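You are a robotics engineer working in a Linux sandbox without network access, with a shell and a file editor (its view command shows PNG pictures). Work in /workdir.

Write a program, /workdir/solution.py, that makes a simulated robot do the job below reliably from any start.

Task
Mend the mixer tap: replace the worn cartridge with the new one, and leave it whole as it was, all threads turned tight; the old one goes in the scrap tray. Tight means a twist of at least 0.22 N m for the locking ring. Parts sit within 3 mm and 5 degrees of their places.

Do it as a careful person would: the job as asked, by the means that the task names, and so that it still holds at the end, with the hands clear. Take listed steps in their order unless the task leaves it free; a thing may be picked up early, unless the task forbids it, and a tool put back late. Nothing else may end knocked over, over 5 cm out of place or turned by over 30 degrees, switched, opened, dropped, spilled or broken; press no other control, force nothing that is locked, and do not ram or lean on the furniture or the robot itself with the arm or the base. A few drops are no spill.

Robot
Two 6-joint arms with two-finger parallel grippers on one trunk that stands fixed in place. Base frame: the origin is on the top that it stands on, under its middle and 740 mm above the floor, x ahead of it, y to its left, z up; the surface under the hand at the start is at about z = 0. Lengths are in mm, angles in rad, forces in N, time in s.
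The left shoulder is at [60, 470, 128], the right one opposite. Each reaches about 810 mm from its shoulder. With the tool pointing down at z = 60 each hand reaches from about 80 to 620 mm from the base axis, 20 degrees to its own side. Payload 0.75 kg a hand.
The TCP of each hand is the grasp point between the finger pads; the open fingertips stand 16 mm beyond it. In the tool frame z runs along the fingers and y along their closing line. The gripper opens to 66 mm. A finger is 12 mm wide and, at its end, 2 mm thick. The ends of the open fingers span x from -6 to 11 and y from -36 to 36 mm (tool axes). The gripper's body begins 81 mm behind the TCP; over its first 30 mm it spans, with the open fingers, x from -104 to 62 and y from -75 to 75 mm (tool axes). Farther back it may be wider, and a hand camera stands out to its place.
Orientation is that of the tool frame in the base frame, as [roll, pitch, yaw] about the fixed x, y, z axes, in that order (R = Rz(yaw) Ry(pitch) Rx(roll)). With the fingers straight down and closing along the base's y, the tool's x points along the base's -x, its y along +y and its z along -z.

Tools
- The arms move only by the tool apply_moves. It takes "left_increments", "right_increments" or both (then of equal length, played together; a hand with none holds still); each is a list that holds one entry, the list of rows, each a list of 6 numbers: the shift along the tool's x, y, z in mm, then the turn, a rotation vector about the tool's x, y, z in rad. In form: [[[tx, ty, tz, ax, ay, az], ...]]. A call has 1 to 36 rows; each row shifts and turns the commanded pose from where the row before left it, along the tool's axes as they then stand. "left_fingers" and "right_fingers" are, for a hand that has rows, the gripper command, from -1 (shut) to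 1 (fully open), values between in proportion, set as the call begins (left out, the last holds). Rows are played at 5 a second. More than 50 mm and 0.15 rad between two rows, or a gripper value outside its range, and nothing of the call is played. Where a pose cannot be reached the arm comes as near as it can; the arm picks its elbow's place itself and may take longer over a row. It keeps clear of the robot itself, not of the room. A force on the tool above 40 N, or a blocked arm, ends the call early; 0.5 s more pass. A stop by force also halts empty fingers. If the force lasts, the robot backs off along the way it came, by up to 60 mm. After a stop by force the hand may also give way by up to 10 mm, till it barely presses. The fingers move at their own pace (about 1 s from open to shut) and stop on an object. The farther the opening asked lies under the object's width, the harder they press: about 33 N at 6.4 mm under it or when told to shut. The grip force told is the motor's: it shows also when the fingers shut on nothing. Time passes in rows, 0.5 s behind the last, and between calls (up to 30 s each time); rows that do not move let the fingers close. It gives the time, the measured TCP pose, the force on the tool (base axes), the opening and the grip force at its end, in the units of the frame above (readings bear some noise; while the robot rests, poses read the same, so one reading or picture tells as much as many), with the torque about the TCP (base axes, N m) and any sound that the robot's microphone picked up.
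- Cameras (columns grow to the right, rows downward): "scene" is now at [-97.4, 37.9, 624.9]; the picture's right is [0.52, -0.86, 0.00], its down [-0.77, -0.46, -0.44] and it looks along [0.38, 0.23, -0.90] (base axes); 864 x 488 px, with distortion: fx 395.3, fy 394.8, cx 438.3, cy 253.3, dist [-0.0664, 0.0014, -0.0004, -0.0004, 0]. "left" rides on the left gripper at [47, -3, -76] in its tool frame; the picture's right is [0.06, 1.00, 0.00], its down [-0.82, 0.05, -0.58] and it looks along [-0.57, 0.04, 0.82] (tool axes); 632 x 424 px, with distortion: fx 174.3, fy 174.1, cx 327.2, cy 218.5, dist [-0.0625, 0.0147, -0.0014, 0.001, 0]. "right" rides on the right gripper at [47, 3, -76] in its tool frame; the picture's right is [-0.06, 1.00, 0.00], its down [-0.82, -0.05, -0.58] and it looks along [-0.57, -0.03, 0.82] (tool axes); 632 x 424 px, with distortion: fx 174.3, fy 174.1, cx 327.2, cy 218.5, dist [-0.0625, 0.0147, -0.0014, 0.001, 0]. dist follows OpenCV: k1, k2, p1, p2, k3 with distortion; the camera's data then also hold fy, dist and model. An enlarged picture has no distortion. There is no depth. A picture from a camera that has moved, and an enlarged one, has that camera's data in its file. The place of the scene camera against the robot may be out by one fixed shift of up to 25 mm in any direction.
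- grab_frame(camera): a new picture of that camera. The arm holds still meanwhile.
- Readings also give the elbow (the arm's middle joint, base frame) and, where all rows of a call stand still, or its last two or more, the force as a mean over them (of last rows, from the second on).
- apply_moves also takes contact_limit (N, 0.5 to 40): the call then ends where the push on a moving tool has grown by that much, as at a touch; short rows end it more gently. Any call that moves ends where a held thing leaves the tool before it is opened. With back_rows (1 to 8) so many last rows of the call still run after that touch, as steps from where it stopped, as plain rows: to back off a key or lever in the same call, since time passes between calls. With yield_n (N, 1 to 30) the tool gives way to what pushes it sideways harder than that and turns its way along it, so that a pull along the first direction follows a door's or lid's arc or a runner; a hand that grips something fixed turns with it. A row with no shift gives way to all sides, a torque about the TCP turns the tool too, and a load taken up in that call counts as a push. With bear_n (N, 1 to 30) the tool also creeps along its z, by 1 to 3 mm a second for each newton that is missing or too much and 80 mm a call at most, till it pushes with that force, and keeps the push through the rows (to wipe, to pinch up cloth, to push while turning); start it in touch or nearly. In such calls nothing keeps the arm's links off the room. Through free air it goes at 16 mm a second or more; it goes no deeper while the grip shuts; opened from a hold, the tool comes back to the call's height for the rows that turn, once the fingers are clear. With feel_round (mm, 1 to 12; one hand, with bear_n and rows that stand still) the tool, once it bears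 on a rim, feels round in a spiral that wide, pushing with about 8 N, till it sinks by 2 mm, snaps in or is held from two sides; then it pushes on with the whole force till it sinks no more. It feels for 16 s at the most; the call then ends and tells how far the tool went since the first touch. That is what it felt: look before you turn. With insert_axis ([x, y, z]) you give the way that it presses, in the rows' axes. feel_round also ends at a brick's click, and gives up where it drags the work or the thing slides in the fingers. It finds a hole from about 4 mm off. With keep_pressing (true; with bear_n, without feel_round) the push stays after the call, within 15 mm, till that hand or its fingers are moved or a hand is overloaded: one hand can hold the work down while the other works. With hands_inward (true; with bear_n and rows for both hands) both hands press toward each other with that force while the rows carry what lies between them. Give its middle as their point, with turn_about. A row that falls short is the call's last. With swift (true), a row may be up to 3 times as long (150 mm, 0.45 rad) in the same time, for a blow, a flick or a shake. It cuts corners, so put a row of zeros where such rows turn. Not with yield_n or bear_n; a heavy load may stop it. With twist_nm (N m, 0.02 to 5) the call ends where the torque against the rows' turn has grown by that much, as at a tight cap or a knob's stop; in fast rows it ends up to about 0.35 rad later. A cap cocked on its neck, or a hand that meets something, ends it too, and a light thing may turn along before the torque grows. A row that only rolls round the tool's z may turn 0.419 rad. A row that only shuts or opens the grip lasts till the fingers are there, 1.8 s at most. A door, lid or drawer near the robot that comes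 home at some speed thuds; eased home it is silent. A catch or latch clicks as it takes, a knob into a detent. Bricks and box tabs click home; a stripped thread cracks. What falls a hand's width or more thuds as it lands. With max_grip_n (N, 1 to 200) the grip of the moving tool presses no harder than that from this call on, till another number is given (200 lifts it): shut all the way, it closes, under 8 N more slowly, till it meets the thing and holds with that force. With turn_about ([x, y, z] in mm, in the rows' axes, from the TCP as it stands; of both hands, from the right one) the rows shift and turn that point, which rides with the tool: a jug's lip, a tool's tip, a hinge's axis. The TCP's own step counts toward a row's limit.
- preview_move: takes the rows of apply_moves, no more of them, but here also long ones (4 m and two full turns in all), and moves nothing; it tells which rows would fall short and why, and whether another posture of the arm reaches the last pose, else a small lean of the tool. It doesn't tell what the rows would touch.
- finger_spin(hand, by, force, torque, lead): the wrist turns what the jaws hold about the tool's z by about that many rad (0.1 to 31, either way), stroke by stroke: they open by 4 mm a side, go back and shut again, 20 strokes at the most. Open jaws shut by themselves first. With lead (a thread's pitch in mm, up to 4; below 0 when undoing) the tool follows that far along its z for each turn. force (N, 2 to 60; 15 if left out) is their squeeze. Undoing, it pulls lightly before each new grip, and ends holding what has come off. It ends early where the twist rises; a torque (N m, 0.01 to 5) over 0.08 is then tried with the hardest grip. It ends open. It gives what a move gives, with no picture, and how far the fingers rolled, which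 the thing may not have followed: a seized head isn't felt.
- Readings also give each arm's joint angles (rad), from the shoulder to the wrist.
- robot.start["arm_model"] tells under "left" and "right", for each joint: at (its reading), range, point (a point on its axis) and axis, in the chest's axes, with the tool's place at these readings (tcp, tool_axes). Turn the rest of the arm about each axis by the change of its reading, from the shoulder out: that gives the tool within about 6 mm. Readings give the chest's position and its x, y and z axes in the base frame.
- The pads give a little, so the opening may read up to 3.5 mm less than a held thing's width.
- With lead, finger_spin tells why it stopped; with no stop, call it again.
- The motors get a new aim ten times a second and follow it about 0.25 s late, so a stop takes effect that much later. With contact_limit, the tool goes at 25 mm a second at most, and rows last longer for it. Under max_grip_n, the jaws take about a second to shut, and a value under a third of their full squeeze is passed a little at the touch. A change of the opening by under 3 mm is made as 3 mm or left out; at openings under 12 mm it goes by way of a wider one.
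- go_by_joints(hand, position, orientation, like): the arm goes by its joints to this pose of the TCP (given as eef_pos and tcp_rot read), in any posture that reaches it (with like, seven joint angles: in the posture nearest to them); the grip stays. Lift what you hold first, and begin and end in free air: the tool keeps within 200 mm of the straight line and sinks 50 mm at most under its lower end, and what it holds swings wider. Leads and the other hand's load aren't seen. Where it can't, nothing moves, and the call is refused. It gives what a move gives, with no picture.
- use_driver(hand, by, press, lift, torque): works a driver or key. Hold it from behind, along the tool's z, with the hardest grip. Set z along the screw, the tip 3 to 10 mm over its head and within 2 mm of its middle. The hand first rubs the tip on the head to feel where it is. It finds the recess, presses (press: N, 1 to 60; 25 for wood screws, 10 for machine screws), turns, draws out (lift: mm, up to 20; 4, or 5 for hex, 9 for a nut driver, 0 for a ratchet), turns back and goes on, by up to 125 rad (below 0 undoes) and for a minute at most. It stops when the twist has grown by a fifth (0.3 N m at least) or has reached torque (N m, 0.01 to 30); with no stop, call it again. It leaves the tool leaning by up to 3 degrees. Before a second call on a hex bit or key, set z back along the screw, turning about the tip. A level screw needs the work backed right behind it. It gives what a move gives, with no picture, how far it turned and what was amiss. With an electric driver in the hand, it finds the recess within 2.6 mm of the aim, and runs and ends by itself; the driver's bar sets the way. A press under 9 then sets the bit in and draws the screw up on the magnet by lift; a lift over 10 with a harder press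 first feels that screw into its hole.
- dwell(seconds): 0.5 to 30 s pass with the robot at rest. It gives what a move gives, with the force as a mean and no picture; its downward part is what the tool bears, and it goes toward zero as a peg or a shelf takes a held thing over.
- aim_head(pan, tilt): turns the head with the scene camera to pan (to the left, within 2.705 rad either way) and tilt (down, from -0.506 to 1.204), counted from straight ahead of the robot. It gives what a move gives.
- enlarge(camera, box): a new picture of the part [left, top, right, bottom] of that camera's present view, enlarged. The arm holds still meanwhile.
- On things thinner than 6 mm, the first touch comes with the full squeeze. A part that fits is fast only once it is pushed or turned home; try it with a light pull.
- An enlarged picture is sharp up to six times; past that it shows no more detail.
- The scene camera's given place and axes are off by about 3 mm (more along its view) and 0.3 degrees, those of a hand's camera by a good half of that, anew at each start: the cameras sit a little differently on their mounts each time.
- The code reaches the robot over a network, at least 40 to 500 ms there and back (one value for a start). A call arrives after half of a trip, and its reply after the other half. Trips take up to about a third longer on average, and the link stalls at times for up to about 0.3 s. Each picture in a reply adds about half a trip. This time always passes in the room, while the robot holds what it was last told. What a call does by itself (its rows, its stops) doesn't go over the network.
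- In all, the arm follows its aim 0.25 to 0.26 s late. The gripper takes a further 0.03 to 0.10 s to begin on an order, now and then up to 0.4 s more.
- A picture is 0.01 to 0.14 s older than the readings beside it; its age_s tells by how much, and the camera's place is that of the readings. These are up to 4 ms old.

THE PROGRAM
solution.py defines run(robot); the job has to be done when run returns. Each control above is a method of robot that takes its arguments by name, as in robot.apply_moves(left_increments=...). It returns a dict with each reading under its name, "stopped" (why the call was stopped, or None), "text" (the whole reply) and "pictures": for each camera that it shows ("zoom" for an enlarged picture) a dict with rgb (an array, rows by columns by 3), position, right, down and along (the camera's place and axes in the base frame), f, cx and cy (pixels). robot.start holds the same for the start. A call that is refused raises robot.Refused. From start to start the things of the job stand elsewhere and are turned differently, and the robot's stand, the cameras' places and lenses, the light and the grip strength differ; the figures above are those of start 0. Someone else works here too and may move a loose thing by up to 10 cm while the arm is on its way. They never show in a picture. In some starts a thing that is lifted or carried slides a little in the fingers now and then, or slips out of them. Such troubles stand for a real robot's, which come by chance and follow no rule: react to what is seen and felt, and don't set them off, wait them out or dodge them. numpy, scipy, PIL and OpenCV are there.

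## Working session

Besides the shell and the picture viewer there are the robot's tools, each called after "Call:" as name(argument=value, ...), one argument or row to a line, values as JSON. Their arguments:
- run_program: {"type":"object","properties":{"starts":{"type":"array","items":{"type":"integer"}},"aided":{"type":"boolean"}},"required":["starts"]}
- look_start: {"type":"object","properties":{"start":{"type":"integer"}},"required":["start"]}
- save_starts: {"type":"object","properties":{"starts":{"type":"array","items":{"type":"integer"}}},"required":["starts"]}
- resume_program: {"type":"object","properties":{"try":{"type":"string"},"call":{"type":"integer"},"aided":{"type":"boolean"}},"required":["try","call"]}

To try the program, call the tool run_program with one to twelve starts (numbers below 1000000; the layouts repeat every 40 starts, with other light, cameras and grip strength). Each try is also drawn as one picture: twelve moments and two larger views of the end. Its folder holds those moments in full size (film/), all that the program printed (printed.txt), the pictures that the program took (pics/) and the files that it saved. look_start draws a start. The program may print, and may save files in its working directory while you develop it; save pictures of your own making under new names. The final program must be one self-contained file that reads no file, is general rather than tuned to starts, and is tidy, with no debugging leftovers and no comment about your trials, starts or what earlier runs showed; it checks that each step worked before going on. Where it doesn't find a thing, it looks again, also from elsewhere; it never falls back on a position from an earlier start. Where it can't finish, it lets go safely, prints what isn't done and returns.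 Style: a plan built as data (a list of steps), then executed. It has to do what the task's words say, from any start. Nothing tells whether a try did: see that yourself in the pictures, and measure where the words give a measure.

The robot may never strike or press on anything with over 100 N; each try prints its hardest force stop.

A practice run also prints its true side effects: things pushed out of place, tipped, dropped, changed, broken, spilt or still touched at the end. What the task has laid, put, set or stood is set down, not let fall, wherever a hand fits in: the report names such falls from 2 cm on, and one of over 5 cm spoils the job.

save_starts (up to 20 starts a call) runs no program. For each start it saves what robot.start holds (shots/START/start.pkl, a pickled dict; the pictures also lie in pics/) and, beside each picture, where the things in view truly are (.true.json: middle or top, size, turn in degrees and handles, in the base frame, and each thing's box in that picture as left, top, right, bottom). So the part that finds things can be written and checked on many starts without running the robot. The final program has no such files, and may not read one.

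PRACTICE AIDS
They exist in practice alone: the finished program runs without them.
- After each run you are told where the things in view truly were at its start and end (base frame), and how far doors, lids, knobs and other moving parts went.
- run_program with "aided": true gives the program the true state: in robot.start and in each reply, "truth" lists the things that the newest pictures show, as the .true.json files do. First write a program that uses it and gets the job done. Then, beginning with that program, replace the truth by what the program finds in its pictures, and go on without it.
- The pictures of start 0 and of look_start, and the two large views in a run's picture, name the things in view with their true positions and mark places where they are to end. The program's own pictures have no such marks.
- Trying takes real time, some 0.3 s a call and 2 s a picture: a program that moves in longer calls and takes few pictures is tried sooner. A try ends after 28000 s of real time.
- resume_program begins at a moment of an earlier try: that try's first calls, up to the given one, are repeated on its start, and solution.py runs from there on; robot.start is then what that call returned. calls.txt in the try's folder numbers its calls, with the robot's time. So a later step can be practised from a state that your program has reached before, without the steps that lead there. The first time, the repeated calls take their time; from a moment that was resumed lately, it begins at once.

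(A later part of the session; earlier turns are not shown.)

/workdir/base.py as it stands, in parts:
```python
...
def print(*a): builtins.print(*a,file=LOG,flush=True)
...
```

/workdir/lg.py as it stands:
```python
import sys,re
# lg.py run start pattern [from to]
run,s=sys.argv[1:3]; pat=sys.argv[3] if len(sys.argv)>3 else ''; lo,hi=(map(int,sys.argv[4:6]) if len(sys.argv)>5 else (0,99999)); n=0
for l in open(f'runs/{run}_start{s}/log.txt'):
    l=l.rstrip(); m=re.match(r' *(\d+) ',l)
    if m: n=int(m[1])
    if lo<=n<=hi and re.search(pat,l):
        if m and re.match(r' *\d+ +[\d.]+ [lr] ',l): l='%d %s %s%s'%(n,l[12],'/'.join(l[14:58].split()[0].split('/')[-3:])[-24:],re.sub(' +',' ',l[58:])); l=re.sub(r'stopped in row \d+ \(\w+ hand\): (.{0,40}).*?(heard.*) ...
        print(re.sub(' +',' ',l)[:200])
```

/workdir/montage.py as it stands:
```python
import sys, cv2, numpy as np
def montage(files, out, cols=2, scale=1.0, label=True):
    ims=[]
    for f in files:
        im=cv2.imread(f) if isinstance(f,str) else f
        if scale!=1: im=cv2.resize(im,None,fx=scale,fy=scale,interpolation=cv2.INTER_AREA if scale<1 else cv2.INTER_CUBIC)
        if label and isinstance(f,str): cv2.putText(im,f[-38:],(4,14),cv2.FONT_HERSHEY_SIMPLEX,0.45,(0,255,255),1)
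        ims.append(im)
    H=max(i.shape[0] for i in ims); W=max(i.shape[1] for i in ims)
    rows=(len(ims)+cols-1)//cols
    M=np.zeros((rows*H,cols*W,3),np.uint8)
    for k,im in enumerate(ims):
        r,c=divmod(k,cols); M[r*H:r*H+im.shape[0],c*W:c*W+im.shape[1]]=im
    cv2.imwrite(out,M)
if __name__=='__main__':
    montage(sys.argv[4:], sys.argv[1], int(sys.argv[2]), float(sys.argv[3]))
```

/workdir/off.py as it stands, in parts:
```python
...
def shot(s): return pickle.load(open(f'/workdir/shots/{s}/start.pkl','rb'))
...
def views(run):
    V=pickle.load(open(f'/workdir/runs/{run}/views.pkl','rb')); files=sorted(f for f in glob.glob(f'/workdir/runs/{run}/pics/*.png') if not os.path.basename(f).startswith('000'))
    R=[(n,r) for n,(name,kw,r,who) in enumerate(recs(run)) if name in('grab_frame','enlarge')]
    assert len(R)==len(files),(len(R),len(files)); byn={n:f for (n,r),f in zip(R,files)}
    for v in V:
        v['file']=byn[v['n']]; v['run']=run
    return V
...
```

Call:
run_program(
  starts=[43,44,45,46,47,48,49,51,52,53,54,55],
  aided=true,
)

```text
start 43: the program ran to its end; ended at 733 s after 493 calls; force stops 0; side effects: none; picture: runs/021_start43/film.png
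truly, at the start (base frame, mm): new cartridge middle [165.0, 53.0, 34.0], turned -118.0 degrees; locking ring middle [320.0, 20.0, 141.0], turned -90.0 degrees; tap lever middle [320.0, 58.0, 177.0], turned -90.0 degrees; tray top [161.0, 272.0, 4.0], turned 89.0 degrees; scrap tray middle [161.0, 272.0, 13.0], turned 89.0 degrees; leaflet middle [552.0, 92.0, 133.0], turned -72.0 degrees
truly, at the end (base frame, mm): new cartridge middle [320.0, 21.0, 146.0], turned -90.0 degrees; locking ring middle [320.0, 20.0, 141.0], turned 177.0 degrees; tap lever middle [320.0, 58.0, 177.0], turned -89.0 degrees; worn cartridge middle [167.0, 277.0, 38.0], turned -84.0 degrees; tray top [161.0, 272.0, 4.0], turned 89.0 degrees; scrap tray middle [161.0, 272.0, 13.0], turned 89.0 degrees; shelf stud box middle [110.0, 670.0, 14.0], turned -172.0 degrees
Trouble: the new cartridge does not go in.
The tap is mended.
calls 493 clock 733.2 real 891

start 44: the program ran to its end; ended at 552 s after 358 calls; force stops 0; side effects: none; picture: runs/021_start44/film.png
truly, at the start (base frame, mm): new cartridge middle [89.0, 113.0, 34.0], turned 2.0 degrees; locking ring middle [170.0, -30.0, 141.0], turned -90.0 degrees; tap lever middle [170.0, 8.0, 177.0], turned -90.0 degrees; tray top [116.0, 251.0, 4.0], turned -83.0 degrees; scrap tray middle [116.0, 251.0, 13.0], turned -83.0 degrees; leaflet middle [397.0, -27.0, 133.0], turned -79.0 degrees
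truly, at the end (base frame, mm): new cartridge middle [89.0, 113.0, 34.0], turned 2.0 degrees; locking ring middle [170.0, -30.0, 141.0], turned -90.0 degrees; tap lever middle [170.0, 25.0, 149.0], turned -91.0 degrees; worn cartridge middle [170.0, -30.0, 146.0], turned -90.0 degrees; tray top [116.0, 251.0, 4.0], turned -83.0 degrees; scrap tray middle [116.0, 251.0, 13.0], turned -83.0 degrees
Trouble: the lever slipped out.
Trouble: the lever is not to be found.
Trouble: the lever is not to be found.
Trouble: the left arm was stopped on its way (out of reach).
Not done: pull the lever off and put it aside; unscrew the locking ring and put it aside; pull the worn cartridge out and put it in the scrap tray; put the new cartridge in; screw the locking ring tight; push the lever on; take the hands away.
calls 358 clock 551.9 real 677

start 45: the program ran to its end; ended at 509 s after 400 calls; force stops 0; side effects: none; picture: runs/021_start45/film.png
truly, at the start (base frame, mm): new cartridge middle [102.0, 237.0, 34.0], turned -61.0 degrees; locking ring middle [320.0, 20.0, 141.0], turned -90.0 degrees; tap lever middle [320.0, 58.0, 177.0], turned -90.0 degrees; tray top [287.0, 282.0, 4.0], turned -49.0 degrees; scrap tray middle [287.0, 282.0, 13.0], turned -49.0 degrees
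truly, at the end (base frame, mm): locking ring middle [320.0, 20.0, 141.0], turned -83.0 degrees; tap lever middle [320.0, 58.0, 177.0], turned -90.0 degrees; worn cartridge middle [284.0, 299.0, 38.0], turned 15.0 degrees; tray top [287.0, 282.0, 4.0], turned -49.0 degrees; scrap tray middle [287.0, 282.0, 13.0], turned -49.0 degrees; shelf stud box middle [110.0, 670.0, 14.0], turned -172.0 degrees
The tap is mended.
calls 400 clock 509.2 real 682

start 46: the program ran to its end; ended at 599 s after 371 calls; force stops 0; side effects: none; picture: runs/021_start46/film.png
truly, at the start (base frame, mm): new cartridge middle [169.0, 197.0, 34.0], turned 134.0 degrees; locking ring middle [320.0, 20.0, 141.0], turned -90.0 degrees; tap lever middle [320.0, 58.0, 177.0], turned -90.0 degrees; tray top [310.0, 290.0, 4.0], turned -55.0 degrees; scrap tray middle [310.0, 290.0, 13.0], turned -55.0 degrees
truly, at the end (base frame, mm): locking ring middle [320.0, 20.0, 141.0], turned 145.0 degrees; tap lever middle [320.0, 58.0, 177.0], turned -90.0 degrees; worn cartridge middle [317.0, 307.0, 38.0], turned -9.0 degrees; tray top [310.0, 290.0, 4.0], turned -55.0 degrees; scrap tray middle [310.0, 290.0, 13.0], turned -55.0 degrees; shelf stud box middle [110.0, 670.0, 14.0], turned -172.0 degrees
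The tap is mended.
calls 371 clock 598.3 real 730

start 47: the program ran to its end; ended at 483 s after 399 calls; force stops 0; side effects: none; picture: runs/021_start47/film.png
truly, at the start (base frame, mm): new cartridge middle [67.0, 171.0, 34.0], turned 161.0 degrees; locking ring middle [170.0, -30.0, 141.0], turned -90.0 degrees; tap lever middle [170.0, 8.0, 177.0], turned -90.0 degrees; tray top [202.0, 343.0, 4.0], turned -121.0 degrees; scrap tray middle [202.0, 343.0, 13.0], turned -121.0 degrees
truly, at the end (base frame, mm): new cartridge middle [170.0, -30.0, 146.0], turned 90.0 degrees; locking ring middle [170.0, -30.0, 141.0], turned 176.0 degrees; tap lever middle [170.0, 8.0, 177.0], turned -89.0 degrees; worn cartridge middle [211.0, 350.0, 38.0], turned -36.0 degrees; tray top [202.0, 343.0, 4.0], turned -121.0 degrees; scrap tray middle [202.0, 343.0, 13.0], turned -121.0 degrees
The tap is mended.
calls 399 clock 482.9 real 647

start 48: the program ran to its end; ended at 345 s after 181 calls; force stops 0; side effects: none; picture: runs/021_start48/film.png
truly, at the start (base frame, mm): new cartridge middle [75.0, 299.0, 34.0], turned -66.0 degrees; locking ring middle [170.0, -30.0, 141.0], turned -90.0 degrees; tap lever middle [170.0, 8.0, 177.0], turned -90.0 degrees; tray top [54.0, 147.0, 4.0], turned -15.0 degrees; leaflet middle [383.0, 68.0, 133.0], turned -75.0 degrees
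truly, at the end (base frame, mm): new cartridge middle [75.0, 299.0, 34.0], turned -66.0 degrees; locking ring middle [163.0, 271.0, 12.0], turned 53.0 degrees; tap lever middle [264.0, 448.0, 23.0], turned -63.0 degrees; worn cartridge middle [-77.0, 288.0, 34.0], turned 92.0 degrees; tray top [54.0, 147.0, 4.0], turned -15.0 degrees; leaflet middle [383.0, 68.0, 133.0], turned -75.0 degrees
Trouble: the scrap tray cannot be reached.
Trouble: the scrap tray cannot be reached.
Trouble: the scrap tray cannot be reached.
Trouble: the scrap tray cannot be reached.
Not done: pull the worn cartridge out and put it in the scrap tray; put the new cartridge in; screw the locking ring tight; push the lever on; take the hands away.
calls 181 clock 344.7 real 594

start 49: the program ran to its end; ended at 580 s after 428 calls; force stops 0; side effects: none; picture: runs/021_start49/film.png
truly, at the start (base frame, mm): new cartridge middle [60.0, 233.0, 34.0], turned -3.0 degrees; locking ring middle [170.0, -30.0, 141.0], turned -90.0 degrees; tap lever middle [170.0, 8.0, 177.0], turned -90.0 degrees; tray top [217.0, 315.0, 4.0], turned -71.0 degrees; scrap tray middle [217.0, 315.0, 13.0], turned -71.0 degrees
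truly, at the end (base frame, mm): new cartridge middle [170.0, -29.0, 146.0], turned 90.0 degrees; locking ring middle [170.0, -30.0, 141.0], turned 170.0 degrees; tap lever middle [169.0, 8.0, 177.0], turned -89.0 degrees; worn cartridge middle [225.0, 324.0, 38.0], turned -42.0 degrees; tray top [217.0, 314.0, 4.0], turned -71.0 degrees; scrap tray middle [217.0, 314.0, 13.0], turned -71.0 degrees
The tap is mended.
calls 428 clock 579.6 real 758

start 51: the program ran to its end; ended at 674 s after 409 calls; force stops 0; side effects: none; picture: runs/021_start51/film.png
truly, at the start (base frame, mm): new cartridge middle [191.0, 366.0, 34.0], turned -80.0 degrees; locking ring middle [320.0, 20.0, 141.0], turned -90.0 degrees; tap lever middle [320.0, 58.0, 177.0], turned -90.0 degrees; tray top [326.0, 263.0, 4.0], turned -76.0 degrees; scrap tray middle [326.0, 263.0, 13.0], turned -76.0 degrees
truly, at the end (base frame, mm): locking ring middle [320.0, 20.0, 141.0], turned -174.0 degrees; tap lever middle [320.0, 58.0, 177.0], turned -90.0 degrees; worn cartridge middle [335.0, 267.0, 38.0], turned -58.0 degrees; tray top [326.0, 263.0, 4.0], turned -76.0 degrees; scrap tray middle [326.0, 263.0, 13.0], turned -76.0 degrees; shelf stud box middle [110.0, 670.0, 14.0], turned -172.0 degrees
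The tap is mended.
calls 409 clock 673.5 real 808

start 52: the program ran to its end; ended at 640 s after 433 calls; force stops 0; side effects: none; picture: runs/021_start52/film.png
truly, at the start (base frame, mm): new cartridge middle [163.0, 41.0, 34.0], turned 60.0 degrees; locking ring middle [80.0, 180.0, 141.0], turned 90.0 degrees; tap lever middle [80.0, 142.0, 177.0], turned 90.0 degrees; tray top [79.0, -175.0, 4.0], turned 92.0 degrees; shelf stud box middle [290.0, -470.0, 14.0], turned 8.0 degrees
truly, at the end (base frame, mm): new cartridge middle [80.0, 180.0, 146.0], turned 90.0 degrees; locking ring middle [80.0, 180.0, 141.0], turned 7.0 degrees; tap lever middle [80.0, 142.0, 177.0], turned 90.0 degrees; worn cartridge middle [74.0, -170.0, 38.0], turned -161.0 degrees; tray top [79.0, -175.0, 4.0], turned 92.0 degrees; shelf stud box middle [290.0, -470.0, 14.0], turned 8.0 degrees
The tap is mended.
calls 433 clock 639.8 real 763

start 53: the program ran to its end; ended at 525 s after 418 calls; force stops 1, the hardest at 40 N; side effects: none; picture: runs/021_start53/film.png
truly, at the start (base frame, mm): new cartridge middle [61.0, 242.0, 34.0], turned -179.0 degrees; locking ring middle [170.0, -30.0, 141.0], turned -90.0 degrees; tap lever middle [170.0, 8.0, 177.0], turned -90.0 degrees; tray top [285.0, 341.0, 4.0], turned -73.0 degrees; scrap tray middle [285.0, 341.0, 13.0], turned -73.0 degrees
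truly, at the end (base frame, mm): locking ring middle [170.0, -30.0, 141.0], turned 67.0 degrees; tap lever middle [170.0, 8.0, 177.0], turned -89.0 degrees; worn cartridge middle [278.0, 339.0, 38.0], turned -27.0 degrees; tray top [285.0, 341.0, 4.0], turned -73.0 degrees; scrap tray middle [285.0, 341.0, 13.0], turned -73.0 degrees
The tap is mended.
calls 418 clock 525.1 real 718

start 54: the program ran to its end; ended at 478 s after 375 calls; force stops 0; side effects: none; picture: runs/021_start54/film.png
truly, at the start (base frame, mm): new cartridge middle [191.0, 91.0, 34.0], turned 134.0 degrees; locking ring middle [80.0, 180.0, 141.0], turned 90.0 degrees; tap lever middle [80.0, 142.0, 177.0], turned 90.0 degrees; tray top [189.0, -124.0, 4.0], turned 92.0 degrees; shelf stud box middle [290.0, -470.0, 14.0], turned 8.0 degrees
truly, at the end (base frame, mm): locking ring middle [80.0, 180.0, 141.0], turned -1.0 degrees; tap lever middle [80.0, 142.0, 177.0], turned 90.0 degrees; worn cartridge middle [188.0, -94.0, 38.0], turned 78.0 degrees; tray top [189.0, -124.0, 4.0], turned 92.0 degrees; shelf stud box middle [290.0, -470.0, 14.0], turned 8.0 degrees
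Trouble: the new cartridge does not sit right.
The tap is mended.
calls 375 clock 478.3 real 650

start 55: the program ran to its end; ended at 614 s after 454 calls; force stops 0; side effects: none; picture: runs/021_start55/film.png
truly, at the start (base frame, mm): new cartridge middle [165.0, 11.0, 34.0], turned 34.0 degrees; locking ring middle [80.0, 180.0, 141.0], turned 90.0 degrees; tap lever middle [80.0, 142.0, 177.0], turned 90.0 degrees; tray top [192.0, -138.0, 4.0], turned 87.0 degrees; shelf stud box middle [290.0, -470.0, 14.0], turned 8.0 degrees
truly, at the end (base frame, mm): new cartridge middle [81.0, 181.0, 146.0], turned 90.0 degrees; locking ring middle [80.0, 180.0, 141.0], turned 2.0 degrees; tap lever middle [80.0, 142.0, 177.0], turned 90.0 degrees; worn cartridge middle [193.0, -141.0, 38.0], turned -152.0 degrees; tray top [192.0, -138.0, 4.0], turned 87.0 degrees; shelf stud box middle [290.0, -470.0, 14.0], turned 8.0 degrees; scrap tray middle [192.0, -138.0, 13.0], turned 87.0 degrees
The tap is mended.
calls 454 clock 613.6 real 768
```

```bash
cd /workdir && python3 lg.py 021 44 '' 50 68 | grep -v 'nudge\|picture'| cut -c1-150; python3 lg.py 021 44 'TROUBLE|preview|reach' | cut -c1-250; echo; python3 lg.py 021 48 'TROUBLE|TRAY|CAL' | cut -c1-170;  echo; python3 lg.py 021 43 '' 255 300 | grep -v 'picture' | cut -c1-150; python3 lg.py 021 54 'on_tap.*(seat|none)|TROU' | cut -c1-170
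```

```text
50 l e_off/check_hold/fingers p -0.7 0.9 208.1 tilt 0.3 q6-0.24 F 2.0-13.1 4.2 tw-0.02 w 0.0
 50 TROUBLE remove/take_off/check_hold: the lever slipped out
51 l free_hands/fingers p -0.6 0.8 208.2 tilt 0.3 q6-0.24 F 2.9-13.1 3.9 tw-0.03 w 0.0
52 l remove/is_on_tap/fingers p -0.5 1.1 208.3 tilt 0.4 q6-0.24 F 1.6 -1.3 -3.5 tw-0.01 w 64.4
54 l is_on_tap/travel/follow p 0.5 0.5 238.4 tilt 0.7 q6-0.00 F -0.7 4.7 -5.1 tw-0.01 w 64.4
 55 MATCH remove/is_on_tap/see_on_tap lever share 0.00 none (0.0 s)
57 l see_on_tap/travel/follow p 1.3 0.1 230.9 tilt 0.6 q6-1.00 F -0.9 3.4 -3.6 tw-0.06 w 64.4
 58 MATCH remove/is_on_tap/see_on_tap lever share 0.00 none (0.0 s)
 60 MATCH remove/search/lookouts/spot lever share 0.00 none (0.0 s)
 61 MATCH remove/search/lookouts/spot lever share 0.00 none (0.0 s)
 62 MATCH remove/search/lookouts/spot lever share 0.00 none (0.0 s)
64 l search/travel/follow p 1.5 1.2 242.9 tilt 1.4 q6 2.84 F -5.1 24.6 -13.4 tw 0.04 w 64.4
 66 MATCH remove/search/spot lever share 0.00 none (0.0 s)
 67 MATCH remove/search/spot lever share 0.00 none (0.0 s)
 68 MATCH remove/search/spot lever share 0.00 none (0.0 s)
 50 TROUBLE remove/take_off/check_hold: the lever slipped out
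 177 TROUBLE remove/search: the lever is not to be found
 303 TROUBLE remove/search: the lever is not to be found
357 l search/travel/follow p 332.1 26.2 250.5 tilt 2.2 q6 1.84 F -4.6 6.6 -1.5 tw 0.01 w 64.4 out of reach
 357 TROUBLE remove/search/travel: the left arm was stopped on its way (out of reach)

TRAY scene True (array([ 53.51, 147.24]), 165)
CAL dq [-0.31 -0.04 1.48 0.45 -2.05] mount [-4.05 -0.39 1.77] [ 0.2 -0.03 -0.01] lift -0.6 tap [164.88 -31.3 ] 90.0 agree 4 4
TRAY left True (array([-1411.57, 98.62]), 0)
 160 TROUBLE scrap_worn: the scrap tray cannot be reached
 179 TROUBLE scrap_worn: the scrap tray cannot be reached
 179 TROUBLE scrap_worn: the scrap tray cannot be reached
 179 TROUBLE scrap_worn: the scrap tray cannot be reached

255 l grasp/lower/nudge p 142.1 110.7 88.9 tilt 0.1 q6 0.93 F 0.8 -2.1 5.3 tw-0.02 w 40.2
256 l grasp/lower/nudge p 142.6 110.9 84.1 tilt 0.6 q6 0.92 F -0.5 -0.2 3.8 tw 0.02 w 40.2
257 l grasp/lower/nudge p 143.1 109.3 80.1 tilt 0.3 q6 0.93 F 1.5 -1.9 6.2 tw 0.09 w 40.2
258 l grasp/lower/nudge p 142.8 109.7 76.8 tilt 0.6 q6 0.93 F 2.0 -1.5 5.1 tw 0.03 w 40.2
259 l grasp/lower/nudge p 141.4 110.2 72.0 tilt 0.3 q6 0.93 F 1.1 -0.8 5.1 tw-0.06 w 40.2
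260 l grasp/lower/nudge p 142.3 109.5 68.7 tilt 0.3 q6 0.93 F 0.1 -1.6 5.6 tw 0.01 w 40.2
261 l grasp/lower/nudge p 142.1 110.6 64.6 tilt 0.2 q6 0.93 F 0.7 -2.5 6.5 tw-0.01 w 40.2
262 l grasp/lower/nudge p 140.9 110.4 61.5 tilt 0.2 q6 0.93 F 0.8 0.2 4.4 tw-0.03 w 40.2
263 l grasp/settle/nudge p 142.0 110.2 61.1 tilt 0.1 q6 0.93 F -0.6 1.2 4.2 tw-0.00 w 40.2
264 l pick/grasp/fingers p 142.9 110.6 61.0 tilt 0.1 q6 0.93 F -1.1 0.0 -1.4 tw 0.00 w 20.7
265 l pick/move/follow p 143.3 110.9 65.6 tilt 0.2 q6 0.93 F 1.0 -0.5 -9.7 tw-0.04 w 20.7
266 l pick/move/follow p 143.4 110.5 94.8 tilt 0.1 q6 0.92 F 0.1 1.3 -9.3 tw-0.01 w 20.7
 267 MATCH fit_new/bring_over/fetch/pick/check_hold new cartridge share 0.89 at [143.1 111.1 36.9] off [ 1.5 -0.3 1. ] turn [ 0.1 0.2 -0.1] held [ 0.6
269 l carry/travel/follow p -3.6 0.7 212.1 tilt 0.5 q6 1.05 F 14.9-27.0 9.4 tw 0.04 w 20.7
 270 MATCH fit_new/bring_over/carry/check_hold new cartridge share 0.88 at [312.2 10. 153.1] off [-0.3 -0.3 -1.2] turn [-0.1 -0. 0.1] held [ 0.2 0. 59
271 l bring_over/settle/nudge p -0.9 1.4 209.0 tilt 0.4 q6 1.06 F 15.2-28.0 9.9 tw 0.06 w 20.7
272 l bring_over/settle/nudge p 0.2 0.1 209.2 tilt 0.6 q6 1.06 F 7.0-12.5 0.5 tw 0.02 w 20.7
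273 l bring_over/settle/nudge p 0.9 -0.4 209.5 tilt 0.6 q6 1.06 F 1.5 -2.1 -5.0 tw 0.03 w 20.7
274 l bring_over/settle/nudge p 0.0 0.7 210.2 tilt 0.3 q6 1.06 F -3.1 6.0 -7.3 tw-0.08 w 20.7
275 l bring_over/settle/nudge p -0.2 0.7 210.7 tilt 0.5 q6 1.06 F 6.8-11.9 2.5 tw-0.07 w 20.7
276 l bring_over/settle/nudge p -2.9 -1.2 211.5 tilt 0.6 q6 1.06 F-13.8 24.5 -12.2 tw-0.02 w 20.7
277 l bring_over/settle/nudge p -1.6 0.0 213.4 tilt 0.8 q6 1.06 F -4.1 9.1 -9.7 tw 0.06 w 20.7
278 l bring_over/settle/nudge p -0.8 -0.4 206.4 tilt 0.4 q6 1.06 F 14.6-28.6 10.9 tw-0.04 w 20.7
279 l fit_new/lower/nudge p 0.8 1.0 205.0 tilt 0.4 q6 1.06 F 15.2-27.1 9.8 tw 0.02 w 20.7
280 l fit_new/lower/nudge p -1.1 -0.3 208.9 tilt 0.9 q6 1.06 F -8.0 16.9 -7.3 tw 0.03 w 20.7
281 l fit_new/lower/nudge p -2.1 0.0 209.6 tilt 0.7 q6 1.06 F-12.6 24.7 -12.4 tw-0.04 w 20.7
282 l fit_new/lower/nudge p -0.4 0.1 208.3 tilt 0.6 q6 1.06 F-12.8 23.6 -12.2 tw 0.01 w 20.7
283 l fit_new/lower/nudge p -0.5 0.1 205.3 tilt 0.7 q6 1.06 F 5.3-11.1 -0.9 tw-0.04 w 20.7
284 l fit_new/lower/nudge p -0.7 0.7 204.7 tilt 0.5 q6 1.06 F 14.2-27.0 10.1 tw-0.01 w 20.7
285 l fit_new/lower/nudge p 0.2 0.4 202.8 tilt 0.4 q6 1.06 F 14.3-28.3 8.7 tw-0.02 w 20.7
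286 l fit_new/lower/nudge p 0.0 -0.3 202.2 tilt 0.0 q6 1.06 F -0.1 -1.5 2.2 tw-0.06 w 20.7
287 l fit_new/lower/nudge p 0.1 -0.2 197.5 tilt 0.5 q6 1.06 F -5.2 10.3 -3.5 tw-0.00 w 20.7
288 l fit_new/lower/nudge p 0.0 0.4 192.9 tilt 0.7 q6 1.06 F 12.4-21.4 3.5 tw-0.03 w 20.7
289 l fit_new/lower/nudge p 0.4 0.7 192.5 tilt 0.5 q6 1.06 F 14.7-27.3 8.9 tw-0.04 w 20.7
290 l fit_new/lower/nudge p -0.8 0.0 192.2 tilt 0.5 q6 1.06 F -4.3 9.3 -3.1 tw 0.02 w 20.7
291 l fit_new/lower/nudge p -1.1 0.4 189.7 tilt 0.4 q6 1.06 F-12.4 21.4 -9.3 tw-0.06 w 20.7
292 l fit_new/lower/nudge p -1.1 0.3 189.3 tilt 0.4 q6 1.06 F 10.9-20.0 5.2 tw-0.04 w 20.7
293 l fit_new/lower/nudge p -0.1 -0.1 184.3 tilt 0.7 q6 1.06 F 14.4-25.8 8.8 tw 0.02 w 20.7
294 l fit_new/lower/nudge p -0.8 0.1 184.1 tilt 0.4 q6 1.06 F 13.6-24.8 7.4 tw 0.02 w 20.7
295 l fit_new/lower/nudge p 0.2 0.4 181.6 tilt 0.4 q6 1.06 F 14.3-26.1 6.7 tw 0.02 w 20.7
296 l fit_new/lower/nudge p 0.2 -0.6 181.8 tilt 0.4 q6 1.06 F -4.3 7.9 -1.3 tw-0.03 w 20.7
297 l fit_new/lower/nudge p -0.7 -0.1 180.9 tilt 0.5 q6 1.06 F 2.9 -4.1 5.4 tw 0.08 w 20.7
298 l fit_new/lower/nudge p -0.1 0.2 176.9 tilt 0.8 q6 1.06 F 3.2 -8.0 6.2 tw-0.03 w 20.7
299 l fit_new/lower/nudge p -0.0 -0.1 172.8 tilt 0.5 q6 1.06 F 14.1-28.4 6.6 tw-0.02 w 20.7
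300 l fit_new/lower/nudge p -0.0 -0.1 172.9 tilt 0.5 q6 1.06 F 11.6-20.5 3.3 tw-0.01 w 20.7
 26 MATCH remove/take_off/pull_loose/grip_on_tap/see_on_tap lever share 0.93 seat [-0.6 -0.1 0.9] turn [-0. 0.1 0.1] (0.2 s)
 65 MATCH remove/take_off/unscrew/grip_on_tap/see_on_tap locking ring share 0.81 seat [-0.3 -0.1 -0.2] turn [ 0.1 -0.5 -0. ] (0.2 s)
 122 MATCH scrap_worn/fetch/take_off/pull_loose/grip_on_tap/see_on_tap worn cartridge share 0.74 seat [ 0.1 -0.2 1.2] turn [-0. 0.3 0.2] (0.3 s)
 221 picture left fit_new/leave_on_tap/is_seated/see_on_tap
 221 MATCH fit_new/leave_on_tap/is_seated/see_on_tap new cartridge share 0.72 seat [1.1 0.1 2.5] turn [ 0. -0. 40.6] (0.4 s)
 221 TROUBLE fit_new/leave_on_tap: the new cartridge does not sit right
 222 MATCH fit_new/is_seated/see_on_tap new cartridge share 0.75 seat [ 1. -0. 2.1] turn [-0.1 0. -0.7] (0.5 s)
 324 picture left fit_ring/leave_on_tap/is_seated/see_on_tap
 324 MATCH fit_ring/leave_on_tap/is_seated/see_on_tap locking ring share 0.77 seat [0.3 0.1 0.6] turn [ 0.2 0.6 -0. ] (0.2 s)
 373 picture left fit_lever/leave_on_tap/is_seated/see_on_tap
 373 MATCH fit_lever/leave_on_tap/is_seated/see_on_tap lever share 0.91 seat [-0.4 0.1 0.9] turn [0. 0. 0.2] (0.2 s)
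```

View /workdir/runs/021_start44/film.png

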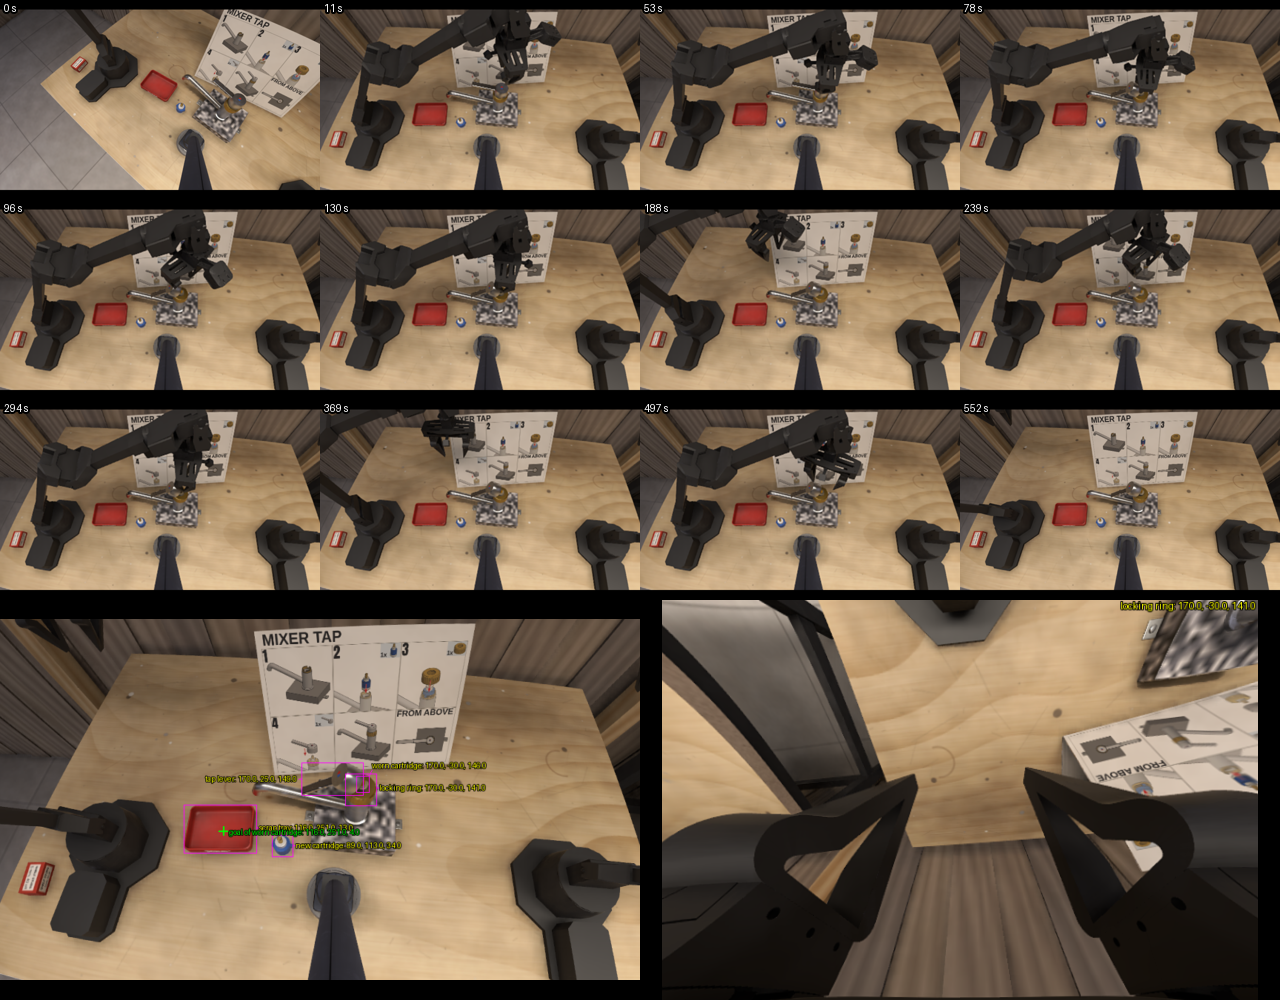

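```bash
cd /workdir && python3 lg.py 021 44 '' 38 50 | cut -c1-150;  python3 lg.py 021 43 '' 300 312 | cut -c1-150; cat > t1.py <<'E'
from off import *
V=views('021_start44')
ims=[cv2.resize(cv2.imread(v['file']),None,fx=.66,fy=.66) for v in V if v['n'] in (48,49,55,58,65,70)]
print([v['n'] for v in V][:30])
print(V[15]['truth'].get('tap lever'))
V=views('021_start48')
ims+=[cv2.resize(cv2.imread(v['file']),None,fx=.66,fy=.66) for v in V if 'see_tray' in v['who'] and v['side']=='left']
montage(ims,'v/a.png',3)
E
python3 t1.py
```

```text
38 l grasp/lower/nudge p 0.2 0.9 195.0 tilt 0.2 q6-0.24 F 4.9-25.4 8.2 tw 0.01 w 66.0
39 l grasp/lower/nudge p -0.8 -0.0 192.6 tilt 0.2 q6-0.24 F 5.1-23.0 7.4 tw-0.00 w 66.0
40 l grasp/lower/nudge p 0.6 0.1 185.8 tilt 0.1 q6-0.24 F 4.9-26.2 7.6 tw-0.00 w 66.0
41 l grasp/lower/nudge p -0.0 0.1 183.1 tilt 0.1 q6-0.24 F 5.0-23.8 8.0 tw 0.01 w 66.0
42 l grasp/lower/nudge p -0.4 0.0 179.2 tilt 0.1 q6-0.24 F 5.2-24.3 6.9 tw 0.03 w 66.0
43 l grasp/lower/nudge p -0.4 -0.1 179.2 tilt 0.2 q6-0.23 F 3.1-19.1 5.1 tw 0.02 w 66.0
44 l grasp/lower/nudge p 0.4 -0.7 177.2 tilt 0.2 q6-0.24 F 5.2-22.0 7.7 tw 0.01 w 66.0
45 l rip_on_tap/grasp/fingers p 0.1 0.8 177.3 tilt 0.1 q6-0.24 F 2.1-10.3 7.5 tw 0.12 w 43.1
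46 l ake_off/pull_loose/press p 0.1 0.7 177.3 tilt 0.1 q6-0.24 F -4.7 20.8 -24.0 tw-0.00 w 43.1
47 l ake_off/pull_loose/press p 0.2 -0.1 181.0 tilt 0.3 q6-0.24 F 1.0 0.1 -5.9 tw 0.01 w 43.1 heard: pop
48 l take_off/move/follow p -0.8 0.6 208.3 tilt 0.3 q6-0.24 F 0.8 -6.8 3.7 tw-0.02 w 0.0 STOP the held thing left the tool; the comman 
 49 picture left remove/take_off/check_hold
 49 MATCH remove/take_off/check_hold lever share 0.33 none (0.4 s)
50 l e_off/check_hold/fingers p -0.7 0.9 208.1 tilt 0.3 q6-0.24 F 2.0-13.1 4.2 tw-0.02 w 0.0
 50 TROUBLE remove/take_off/check_hold: the lever slipped out
300 l fit_new/lower/nudge p -0.0 -0.1 172.9 tilt 0.5 q6 1.06 F 11.6-20.5 3.3 tw-0.01 w 20.7
301 l fit_new/lower/nudge p -0.0 -0.1 173.0 tilt 0.4 q6 1.06 F 9.2-18.2 4.6 tw-0.03 w 20.7
302 l fit_new/lower/nudge p -0.2 -0.0 172.8 tilt 0.4 q6 1.06 F 6.5 -8.7 13.4 tw-0.02 w 20.7
303 l fit_new/lower/nudge p -0.2 -0.1 172.8 tilt 0.4 q6 1.06 F -5.9 15.0 -3.0 tw 0.05 w 20.7
304 l fit_new/lower/nudge p -0.2 -0.1 172.8 tilt 0.4 q6 1.06 F -7.9 17.2 -3.4 tw 0.01 w 20.7
305 l fit_new/lower/nudge p -0.2 -0.1 172.8 tilt 0.4 q6 1.06 F -7.1 15.6 -2.9 tw 0.07 w 20.7
306 l fit_new/lower/nudge p -0.3 -0.1 172.8 tilt 0.4 q6 1.06 F -6.6 14.4 -2.2 tw-0.00 w 20.7
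307 l fit_new/lower/nudge p -0.2 -0.1 172.7 tilt 0.5 q6 1.06 F 6.6 -9.3 13.1 tw 0.02 w 20.7
308 l fit_new/push/press p -0.2 -0.5 172.6 tilt 0.5 q6 1.06 F 3.3 -3.0 10.0 tw 0.05 w 20.7
309 l fit_new/push/press p -0.2 -0.6 172.5 tilt 0.5 q6 1.06 F -0.9 0.6 9.1 tw-0.04 w 20.7
310 l fit_new/push/press p -0.2 -0.7 172.3 tilt 0.5 q6 1.06 F -1.3 3.3 9.8 tw 0.04 w 20.7
311 l fit_new/push/press p 0.1 -0.6 173.1 tilt 0.5 q6 1.06 F -6.6 13.3 -9.2 tw-0.01 w 20.7
312 l ve_on_tap/let_go/fingers p 1.0 -0.1 173.9 tilt 0.5 q6 1.06 F -5.4 10.5 -5.8 tw-0.00 w 39.6
[2, 3, 4, 5, 8, 9, 10, 13, 16, 19, 20, 21, 25, 49, 55, 58, 59, 60, 61, 62, 65, 66, 67, 68, 71, 72, 73, 74, 77, 78]
{'name': 'tap lever', 'centre': [170.0, 25.0, 149.0], 'size': [121.0, 45.0, 45.0], 'yaw': -91.0, 'tilt': 53, 'foot_top_z': [86.0, 211.0]}
```

View /workdir/v/a.png

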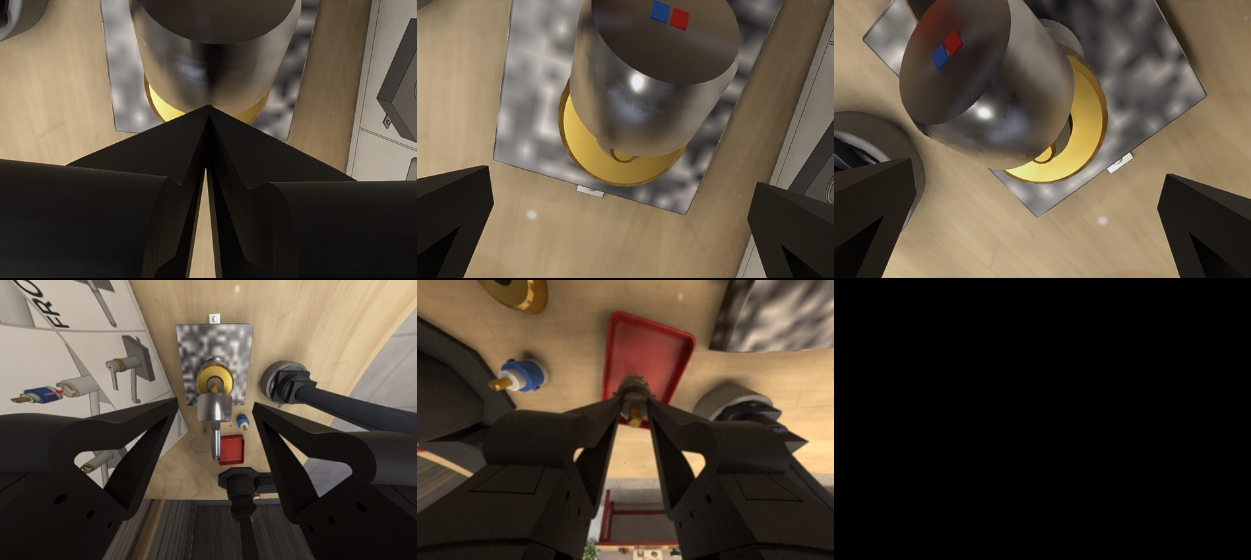

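```bash
cd /workdir && python3 lg.py 021 43 'TROUBLE' ; python3 lg.py 021 43 'fit_new|free_hands' 195 240 | grep -v picture| cut -c1-170
```

```text
 223 TROUBLE fit_new: the new cartridge does not go in
195 l bring_over/settle/nudge p 0.4 -0.0 211.1 tilt 0.2 q6 1.32 F 14.8-27.3 10.3 tw-0.05 w 20.2
196 l bring_over/settle/nudge p -0.6 -0.8 211.8 tilt 0.1 q6 1.32 F-14.2 23.7 -10.8 tw-0.03 w 20.2
197 l bring_over/settle/nudge p -0.6 -1.5 205.2 tilt 1.3 q6 1.31 F -9.6 13.9 -5.3 tw-0.02 w 20.2
198 l bring_over/settle/nudge p -0.4 -2.2 203.4 tilt 1.1 q6 1.32 F 15.2-27.3 9.4 tw 0.07 w 20.2
199 l bring_over/settle/nudge p -0.3 -1.9 212.0 tilt 0.3 q6 1.32 F 5.6 -9.8 -2.4 tw 0.01 w 20.2
200 l bring_over/settle/nudge p -0.2 -0.6 214.9 tilt 0.2 q6 1.32 F -2.9 5.6 -6.3 tw-0.02 w 20.2
201 l bring_over/settle/nudge p 1.0 -2.7 204.0 tilt 0.8 q6 1.32 F 4.8 -8.3 6.3 tw-0.06 w 20.2
202 l bring_over/settle/nudge p -0.0 -2.3 206.5 tilt 0.8 q6 1.32 F-13.5 25.0 -11.8 tw-0.02 w 20.2
203 l fit_new/lower/nudge p -0.6 -1.5 205.2 tilt 0.8 q6 1.32 F 15.1-28.3 9.3 tw-0.06 w 20.2
204 l fit_new/lower/nudge p -0.6 0.1 203.6 tilt 0.7 q6 1.32 F 15.7-27.9 9.5 tw 0.03 w 20.2
205 l fit_new/lower/nudge p -0.3 -1.1 200.6 tilt 0.7 q6 1.32 F 14.3-27.8 9.8 tw-0.09 w 20.2
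206 l fit_new/lower/nudge p 0.5 -1.8 200.6 tilt 0.6 q6 1.32 F 13.5-23.4 7.9 tw-0.01 w 20.2
207 l fit_new/lower/nudge p -0.9 0.1 200.8 tilt 0.5 q6 1.32 F 6.7-12.7 2.0 tw 0.05 w 20.2
208 l fit_new/lower/nudge p -1.0 -1.7 194.9 tilt 0.8 q6 1.32 F -4.6 6.6 -0.3 tw 0.04 w 20.2
209 l fit_new/lower/nudge p -0.7 -1.5 193.0 tilt 0.6 q6 1.32 F 15.7-26.2 8.9 tw-0.02 w 20.2
210 l fit_new/lower/nudge p 0.5 -1.1 193.3 tilt 0.3 q6 1.32 F 15.4-27.1 8.5 tw-0.05 w 20.2
211 l fit_new/lower/nudge p 0.3 -1.6 192.1 tilt 0.6 q6 1.32 F-12.5 23.3 -10.2 tw-0.00 w 20.2
212 l fit_new/lower/nudge p -0.3 -1.6 182.6 tilt 1.0 q6 1.32 F 7.0-11.5 6.4 tw-0.02 w 20.2
213 l fit_new/lower/nudge p -0.1 -1.2 179.4 tilt 0.8 q6 1.32 F 14.8-27.5 7.8 tw-0.02 w 20.2
214 l fit_new/lower/nudge p -0.1 -1.0 178.4 tilt 0.6 q6 1.31 F 13.8-26.2 7.7 tw-0.02 w 20.2
215 l fit_new/lower/nudge p 0.1 -1.3 176.9 tilt 0.6 q6 1.31 F 14.7-25.6 6.7 tw-0.01 w 20.2
216 l fit_new/lower/nudge p 0.2 -1.4 177.0 tilt 0.6 q6 1.32 F 5.1 -9.6 -1.3 tw 0.03 w 20.2
217 l fit_new/lower/nudge p -0.0 -1.2 176.1 tilt 0.6 q6 1.32 F 15.8-26.4 7.5 tw 0.05 w 20.2
218 l fit_new/lower/nudge p -0.2 -0.9 175.3 tilt 0.5 q6 1.32 F 14.0-22.7 7.4 tw-0.02 w 20.2
219 l fit_new/lower/nudge p -0.1 -1.3 174.4 tilt 0.4 q6 1.32 F 10.3-16.0 18.3 tw-0.07 w 20.2
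220 l fit_new/push/press p -0.0 -1.3 174.4 tilt 0.3 q6 1.32 F 3.8 -5.3 8.9 tw 0.03 w 20.2
221 l fit_new/push/press p 0.2 -1.1 174.4 tilt 0.2 q6 1.32 F 11.0-18.5 21.7 tw 0.00 w 20.2
222 l fit_new/push/press p 0.1 -1.0 174.3 tilt 0.3 q6 1.32 F 8.4-13.7 22.0 tw 0.03 w 20.2
223 l fit_new/push/press p 0.3 -1.0 174.3 tilt 0.4 q6 1.32 F 14.2-21.9 10.7 tw-0.01 w 20.2
 223 TROUBLE fit_new: the new cartridge does not go in
224 l free_hands/fingers p 0.5 -1.2 174.3 tilt 0.5 q6 1.32 F 6.4-10.8 0.0 tw-0.04 w 20.2
225 l free_hands/move/follow p 0.6 0.0 219.9 tilt 0.6 q6 1.32 F-13.2 23.7 -13.0 tw-0.06 w 20.2
228 l carry/travel/follow p 140.8 112.7 89.9 tilt 0.6 q6 1.20 F -0.1 -2.8 5.3 tw-0.05 w 20.2
 229 MATCH free_hands/put_aside/carry/check_hold new cartridge share 0.91 at [139.7 113.7 28. ] off [ 0.4 0.2 -3.8] turn [ 0.5 -0.6 -0.2] held [ 1.3 0.2 61.9] (0.7 s)
230 l set_down/move/follow p 141.2 112.4 74.2 tilt 0.2 q6 1.20 F 1.0 -2.1 5.7 tw 0.03 w 20.2
231 l set_down/settle/nudge p 141.3 111.0 72.9 tilt 0.6 q6 1.21 F 1.5 -3.2 3.8 tw 0.06 w 20.2
232 l set_down/lower/nudge p 140.1 111.2 71.4 tilt 0.5 q6 1.21 F -0.2 8.5 -0.5 tw 0.08 w 20.2
233 l set_down/lower/nudge p 140.0 110.6 68.4 tilt 0.5 q6 1.21 F -2.5 11.0 -3.2 tw-0.01 w 20.2
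234 l set_down/lower/nudge p 141.1 110.5 64.8 tilt 0.3 q6 1.21 F 0.1 -2.7 5.0 tw-0.02 w 20.2
235 l set_down/lower/nudge p 141.3 109.8 63.5 tilt 0.4 q6 1.20 F -0.8 -3.0 6.0 tw-0.00 w 20.2
236 l set_down/lower/nudge p 141.6 109.7 63.1 tilt 0.5 q6 1.20 F -1.1 -3.1 14.9 tw-0.02 w 20.2
237 l put_aside/set_down/press p 142.2 109.8 63.1 tilt 0.5 q6 1.20 F 0.2 -1.3 -1.4 tw 0.00 w 20.2
238 l set_down/let_go/fingers p 142.6 109.8 63.1 tilt 0.5 q6 1.20 F -0.9 -0.7 -0.4 tw 0.05 w 40.2
240 l free_hands/press p 142.8 110.0 99.0 tilt 0.4 q6 1.19 F -0.4 -1.1 0.1 tw 0.04 w 40.2
```

```bash
cd /workdir && sed -n 22,140p src/55_calib.py; python3 - <<'E'
from off import *
s=shot(0); m=s['arm_model']['left']; print(np.array(m['range'])); print(np.array(m['axis'])); print(np.array(m['point'])); print(m['at'])
E
```

```text
def find_mark(view, near, reach):
    """The pixels of the red and of the blue square on the lever's hub near a point, or None."""
    colours, spots = view.colours, []
    for mask in (colours.red, colours.redness + colours.yellowness < -0.7):
        spots.append([])
        for blob in blobs(mask):
            ground = view.on_level(blob, near[2])
            size = ground.std(0)
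            if length(ground.mean(0) - near) < reach and 0.8 < size[:2].min() and size.max() < 3.5:
                spots[-1].append((blob.mean(0), ground.mean(0)))
    pairs = [(abs(length(hot[1] - cold[1]) - MARK_PITCH), hot[0], cold[0]) for hot in spots[0] for cold in spots[1]]
    best = min(pairs, key=lambda pair: pair[0], default=None)
    return np.array(best[1:]) if best is not None and best[0] < 2.5 else None


def mark_pose(view, mark, height):
    """The pose of the mark, with x along the lever."""
    hot, cold = view.on_level(mark, height)
    return upright((hot + cold) / 2, np.arctan2(*(cold - hot)[1::-1]) - np.pi / 2)


class Calibration:
    """Finds the arm's zero errors, its camera's true mount and the tap's pose in one fit.

    The landmarks are the fingertips, the edges of the block and the hot and cold mark on the lever.
    """

    SPREAD = np.array([0.004, 0.004, 0.05, 0.05, 0.07] + [2.0] * 3 + [0.003] * 3 + [100.0, 100.0, 1.0, 3.0])

    def __init__(self, hand):
        self.hand, self.values, self.origin = hand, np.zeros(15), np.eye(4)
        self.fingers, self.sights = [], []

    def _chain(self, values):
        return self.hand.chain.corrected(np.r_[0, values[:5]], values[14])

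    def _mount(self, values):
        return frame(values[5:8]) @ self.hand.stated_mount @ frame([0, 0, 0], rotation(values[8:11]))

    def _tap(self, values):
        return self.origin @ upright([*values[11:13], 0], values[13])

    def _camera(self, view, values):
        """The camera's pose in the tap's frame."""
        return inverse(self._tap(values)) @ self._chain(values).forward(view.angles) @ self._mount(values)

    @property
    def tap(self):
        return self._tap(self.values)

    def _fit(self, scale):
        def misses(values):
            parts = [edges.misses(self._mount(values)) for edges in self.fingers]
            for sight in self.sights:
                camera = self._camera(sight["view"], values)
                parts += [edges.misses(camera) for edges in sight["edges"]]
            return np.concatenate(parts)
        self.values = robust_fit(misses, self.values, self.SPREAD, scale)
        self.hand.true, self.hand.mount, self.hand.measured = self._chain(self.values), self._mount(self.values), True

    def add_fingers(self, view):
        """True if the fingertips were seen clearly."""
        light = np.log(view.rgb.mean(2, dtype=np.float32) + 20)
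        points, tangents = finger_edges(self.hand.width)
        for reach in (11, 5, 2, 1):
            self.fingers = [Edges(view, self._mount(self.values), points, tangents, [light],
                                  reach * view.focal[0] / 174, 0.15, signed=True)]
            self._fit(reach / 2 + 0.3)
        return np.sum(np.abs(self.fingers[0].misses(self.hand.mount)) < 1.2) > 0.6 * len(points)

    def _match(self, sight, reach):
        view = sight["view"]
        camera = self._camera(view, self.values)
        corners = np.column_stack([BLOCK * [[1, 1], [-1, 1], [-1, -1], [1, -1], [1, 1]], np.full(5, BLOCK_TOP)])
        points, tangents = polyline(corners, 4.0)
        clear = (sample(view.covered, view.pixels(points, camera)) == 0) & ~hidden(points, camera[:3, 3], [(27, BLOCK_TOP, HUB_TOP)])
        sight["edges"] = [Edges(view, camera, points[clear], tangents[clear], [view.colours.warmth], reach, 0.06, signed=True),
                          sight["mark"]]

    def add_tap(self, view):
        """Add a picture from above the whole tap. False if it does not show the tap."""
        mark = find_mark(view, placed(self.tap, [0, 0, HUB_TOP]), 55 if not self.sights else 15)
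        if mark is None:
            return False
        if not self.sights:
            lever = mark_pose(view, mark, HUB_TOP)
            plan = Plan(lever[:3, 3], 160, 2, BLOCK_TOP)
            seen = plan.map(view, 1.0 - view.covered)
            stone, table = (seen * (plan.map(view, image) - 0.5) for image in (view.colours.grey, view.colours.wood))
            pose, score = plan.best_rectangle(stone, table, BLOCK, 16, yaw_of(lever) + np.radians(np.arange(-14, 15, 2)))
            if score < 0.4:
                return False
            self.origin = at_height(pose, 0)
        sight = {"view": view, "mark": Spot(view, [0, 0, HUB_TOP], mark.mean(0))}
        self.sights.append(sight)
        sight["edges"] = [sight["mark"]]
        if len(self.sights) > 1:
            self._fit(4)
        for reach in (30, 12, 6, 3):
            for each in self.sights if reach < 10 else [sight]:
                self._match(each, reach)
            self._fit(reach / 4)
        return True

    def agreeing(self):
        """In how many pictures both the block's edges and the mark lie where the fit puts them."""
        cameras = [self._camera(sight["view"], self.values) for sight in self.sights]
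        return sum(np.sum(np.abs(sight["edges"][0].misses(camera)) < 1.5) > 35 and np.abs(sight["mark"].misses(camera)).max() < 1
                   for sight, camera in zip(self.sights, cameras))


[[-3.05  3.05]
 [-1.82  1.22]
 [ 0.    0.  ]
 [ 0.03  3.11]
 [-3.05  3.05]
 [-1.83  2.2 ]
 [-3.05  3.05]]
[[ 0.    0.   -1.  ]
 [ 0.59  0.81  0.  ]
 [ 0.    0.    0.  ]
 [ 0.59  0.81  0.  ]
 [-0.74  0.54 -0.39]
 [ 0.59  0.81  0.  ]
 [ 0.01 -0.01  1.  ]]
[[ 60.  470.  -48. ]
 [ 60.  470.    0. ]
 [ 60.  470.    0. ]
 [ 64.3 466.9 305.8]
 [213.2 358.6 384. ]
 [287.6 304.5 423. ]
 [286.9 305.1 318.3]]
[0.62867, -0.17872, 0.00017, 1.34827, -0.0007, 1.9813, 0.62779]
```

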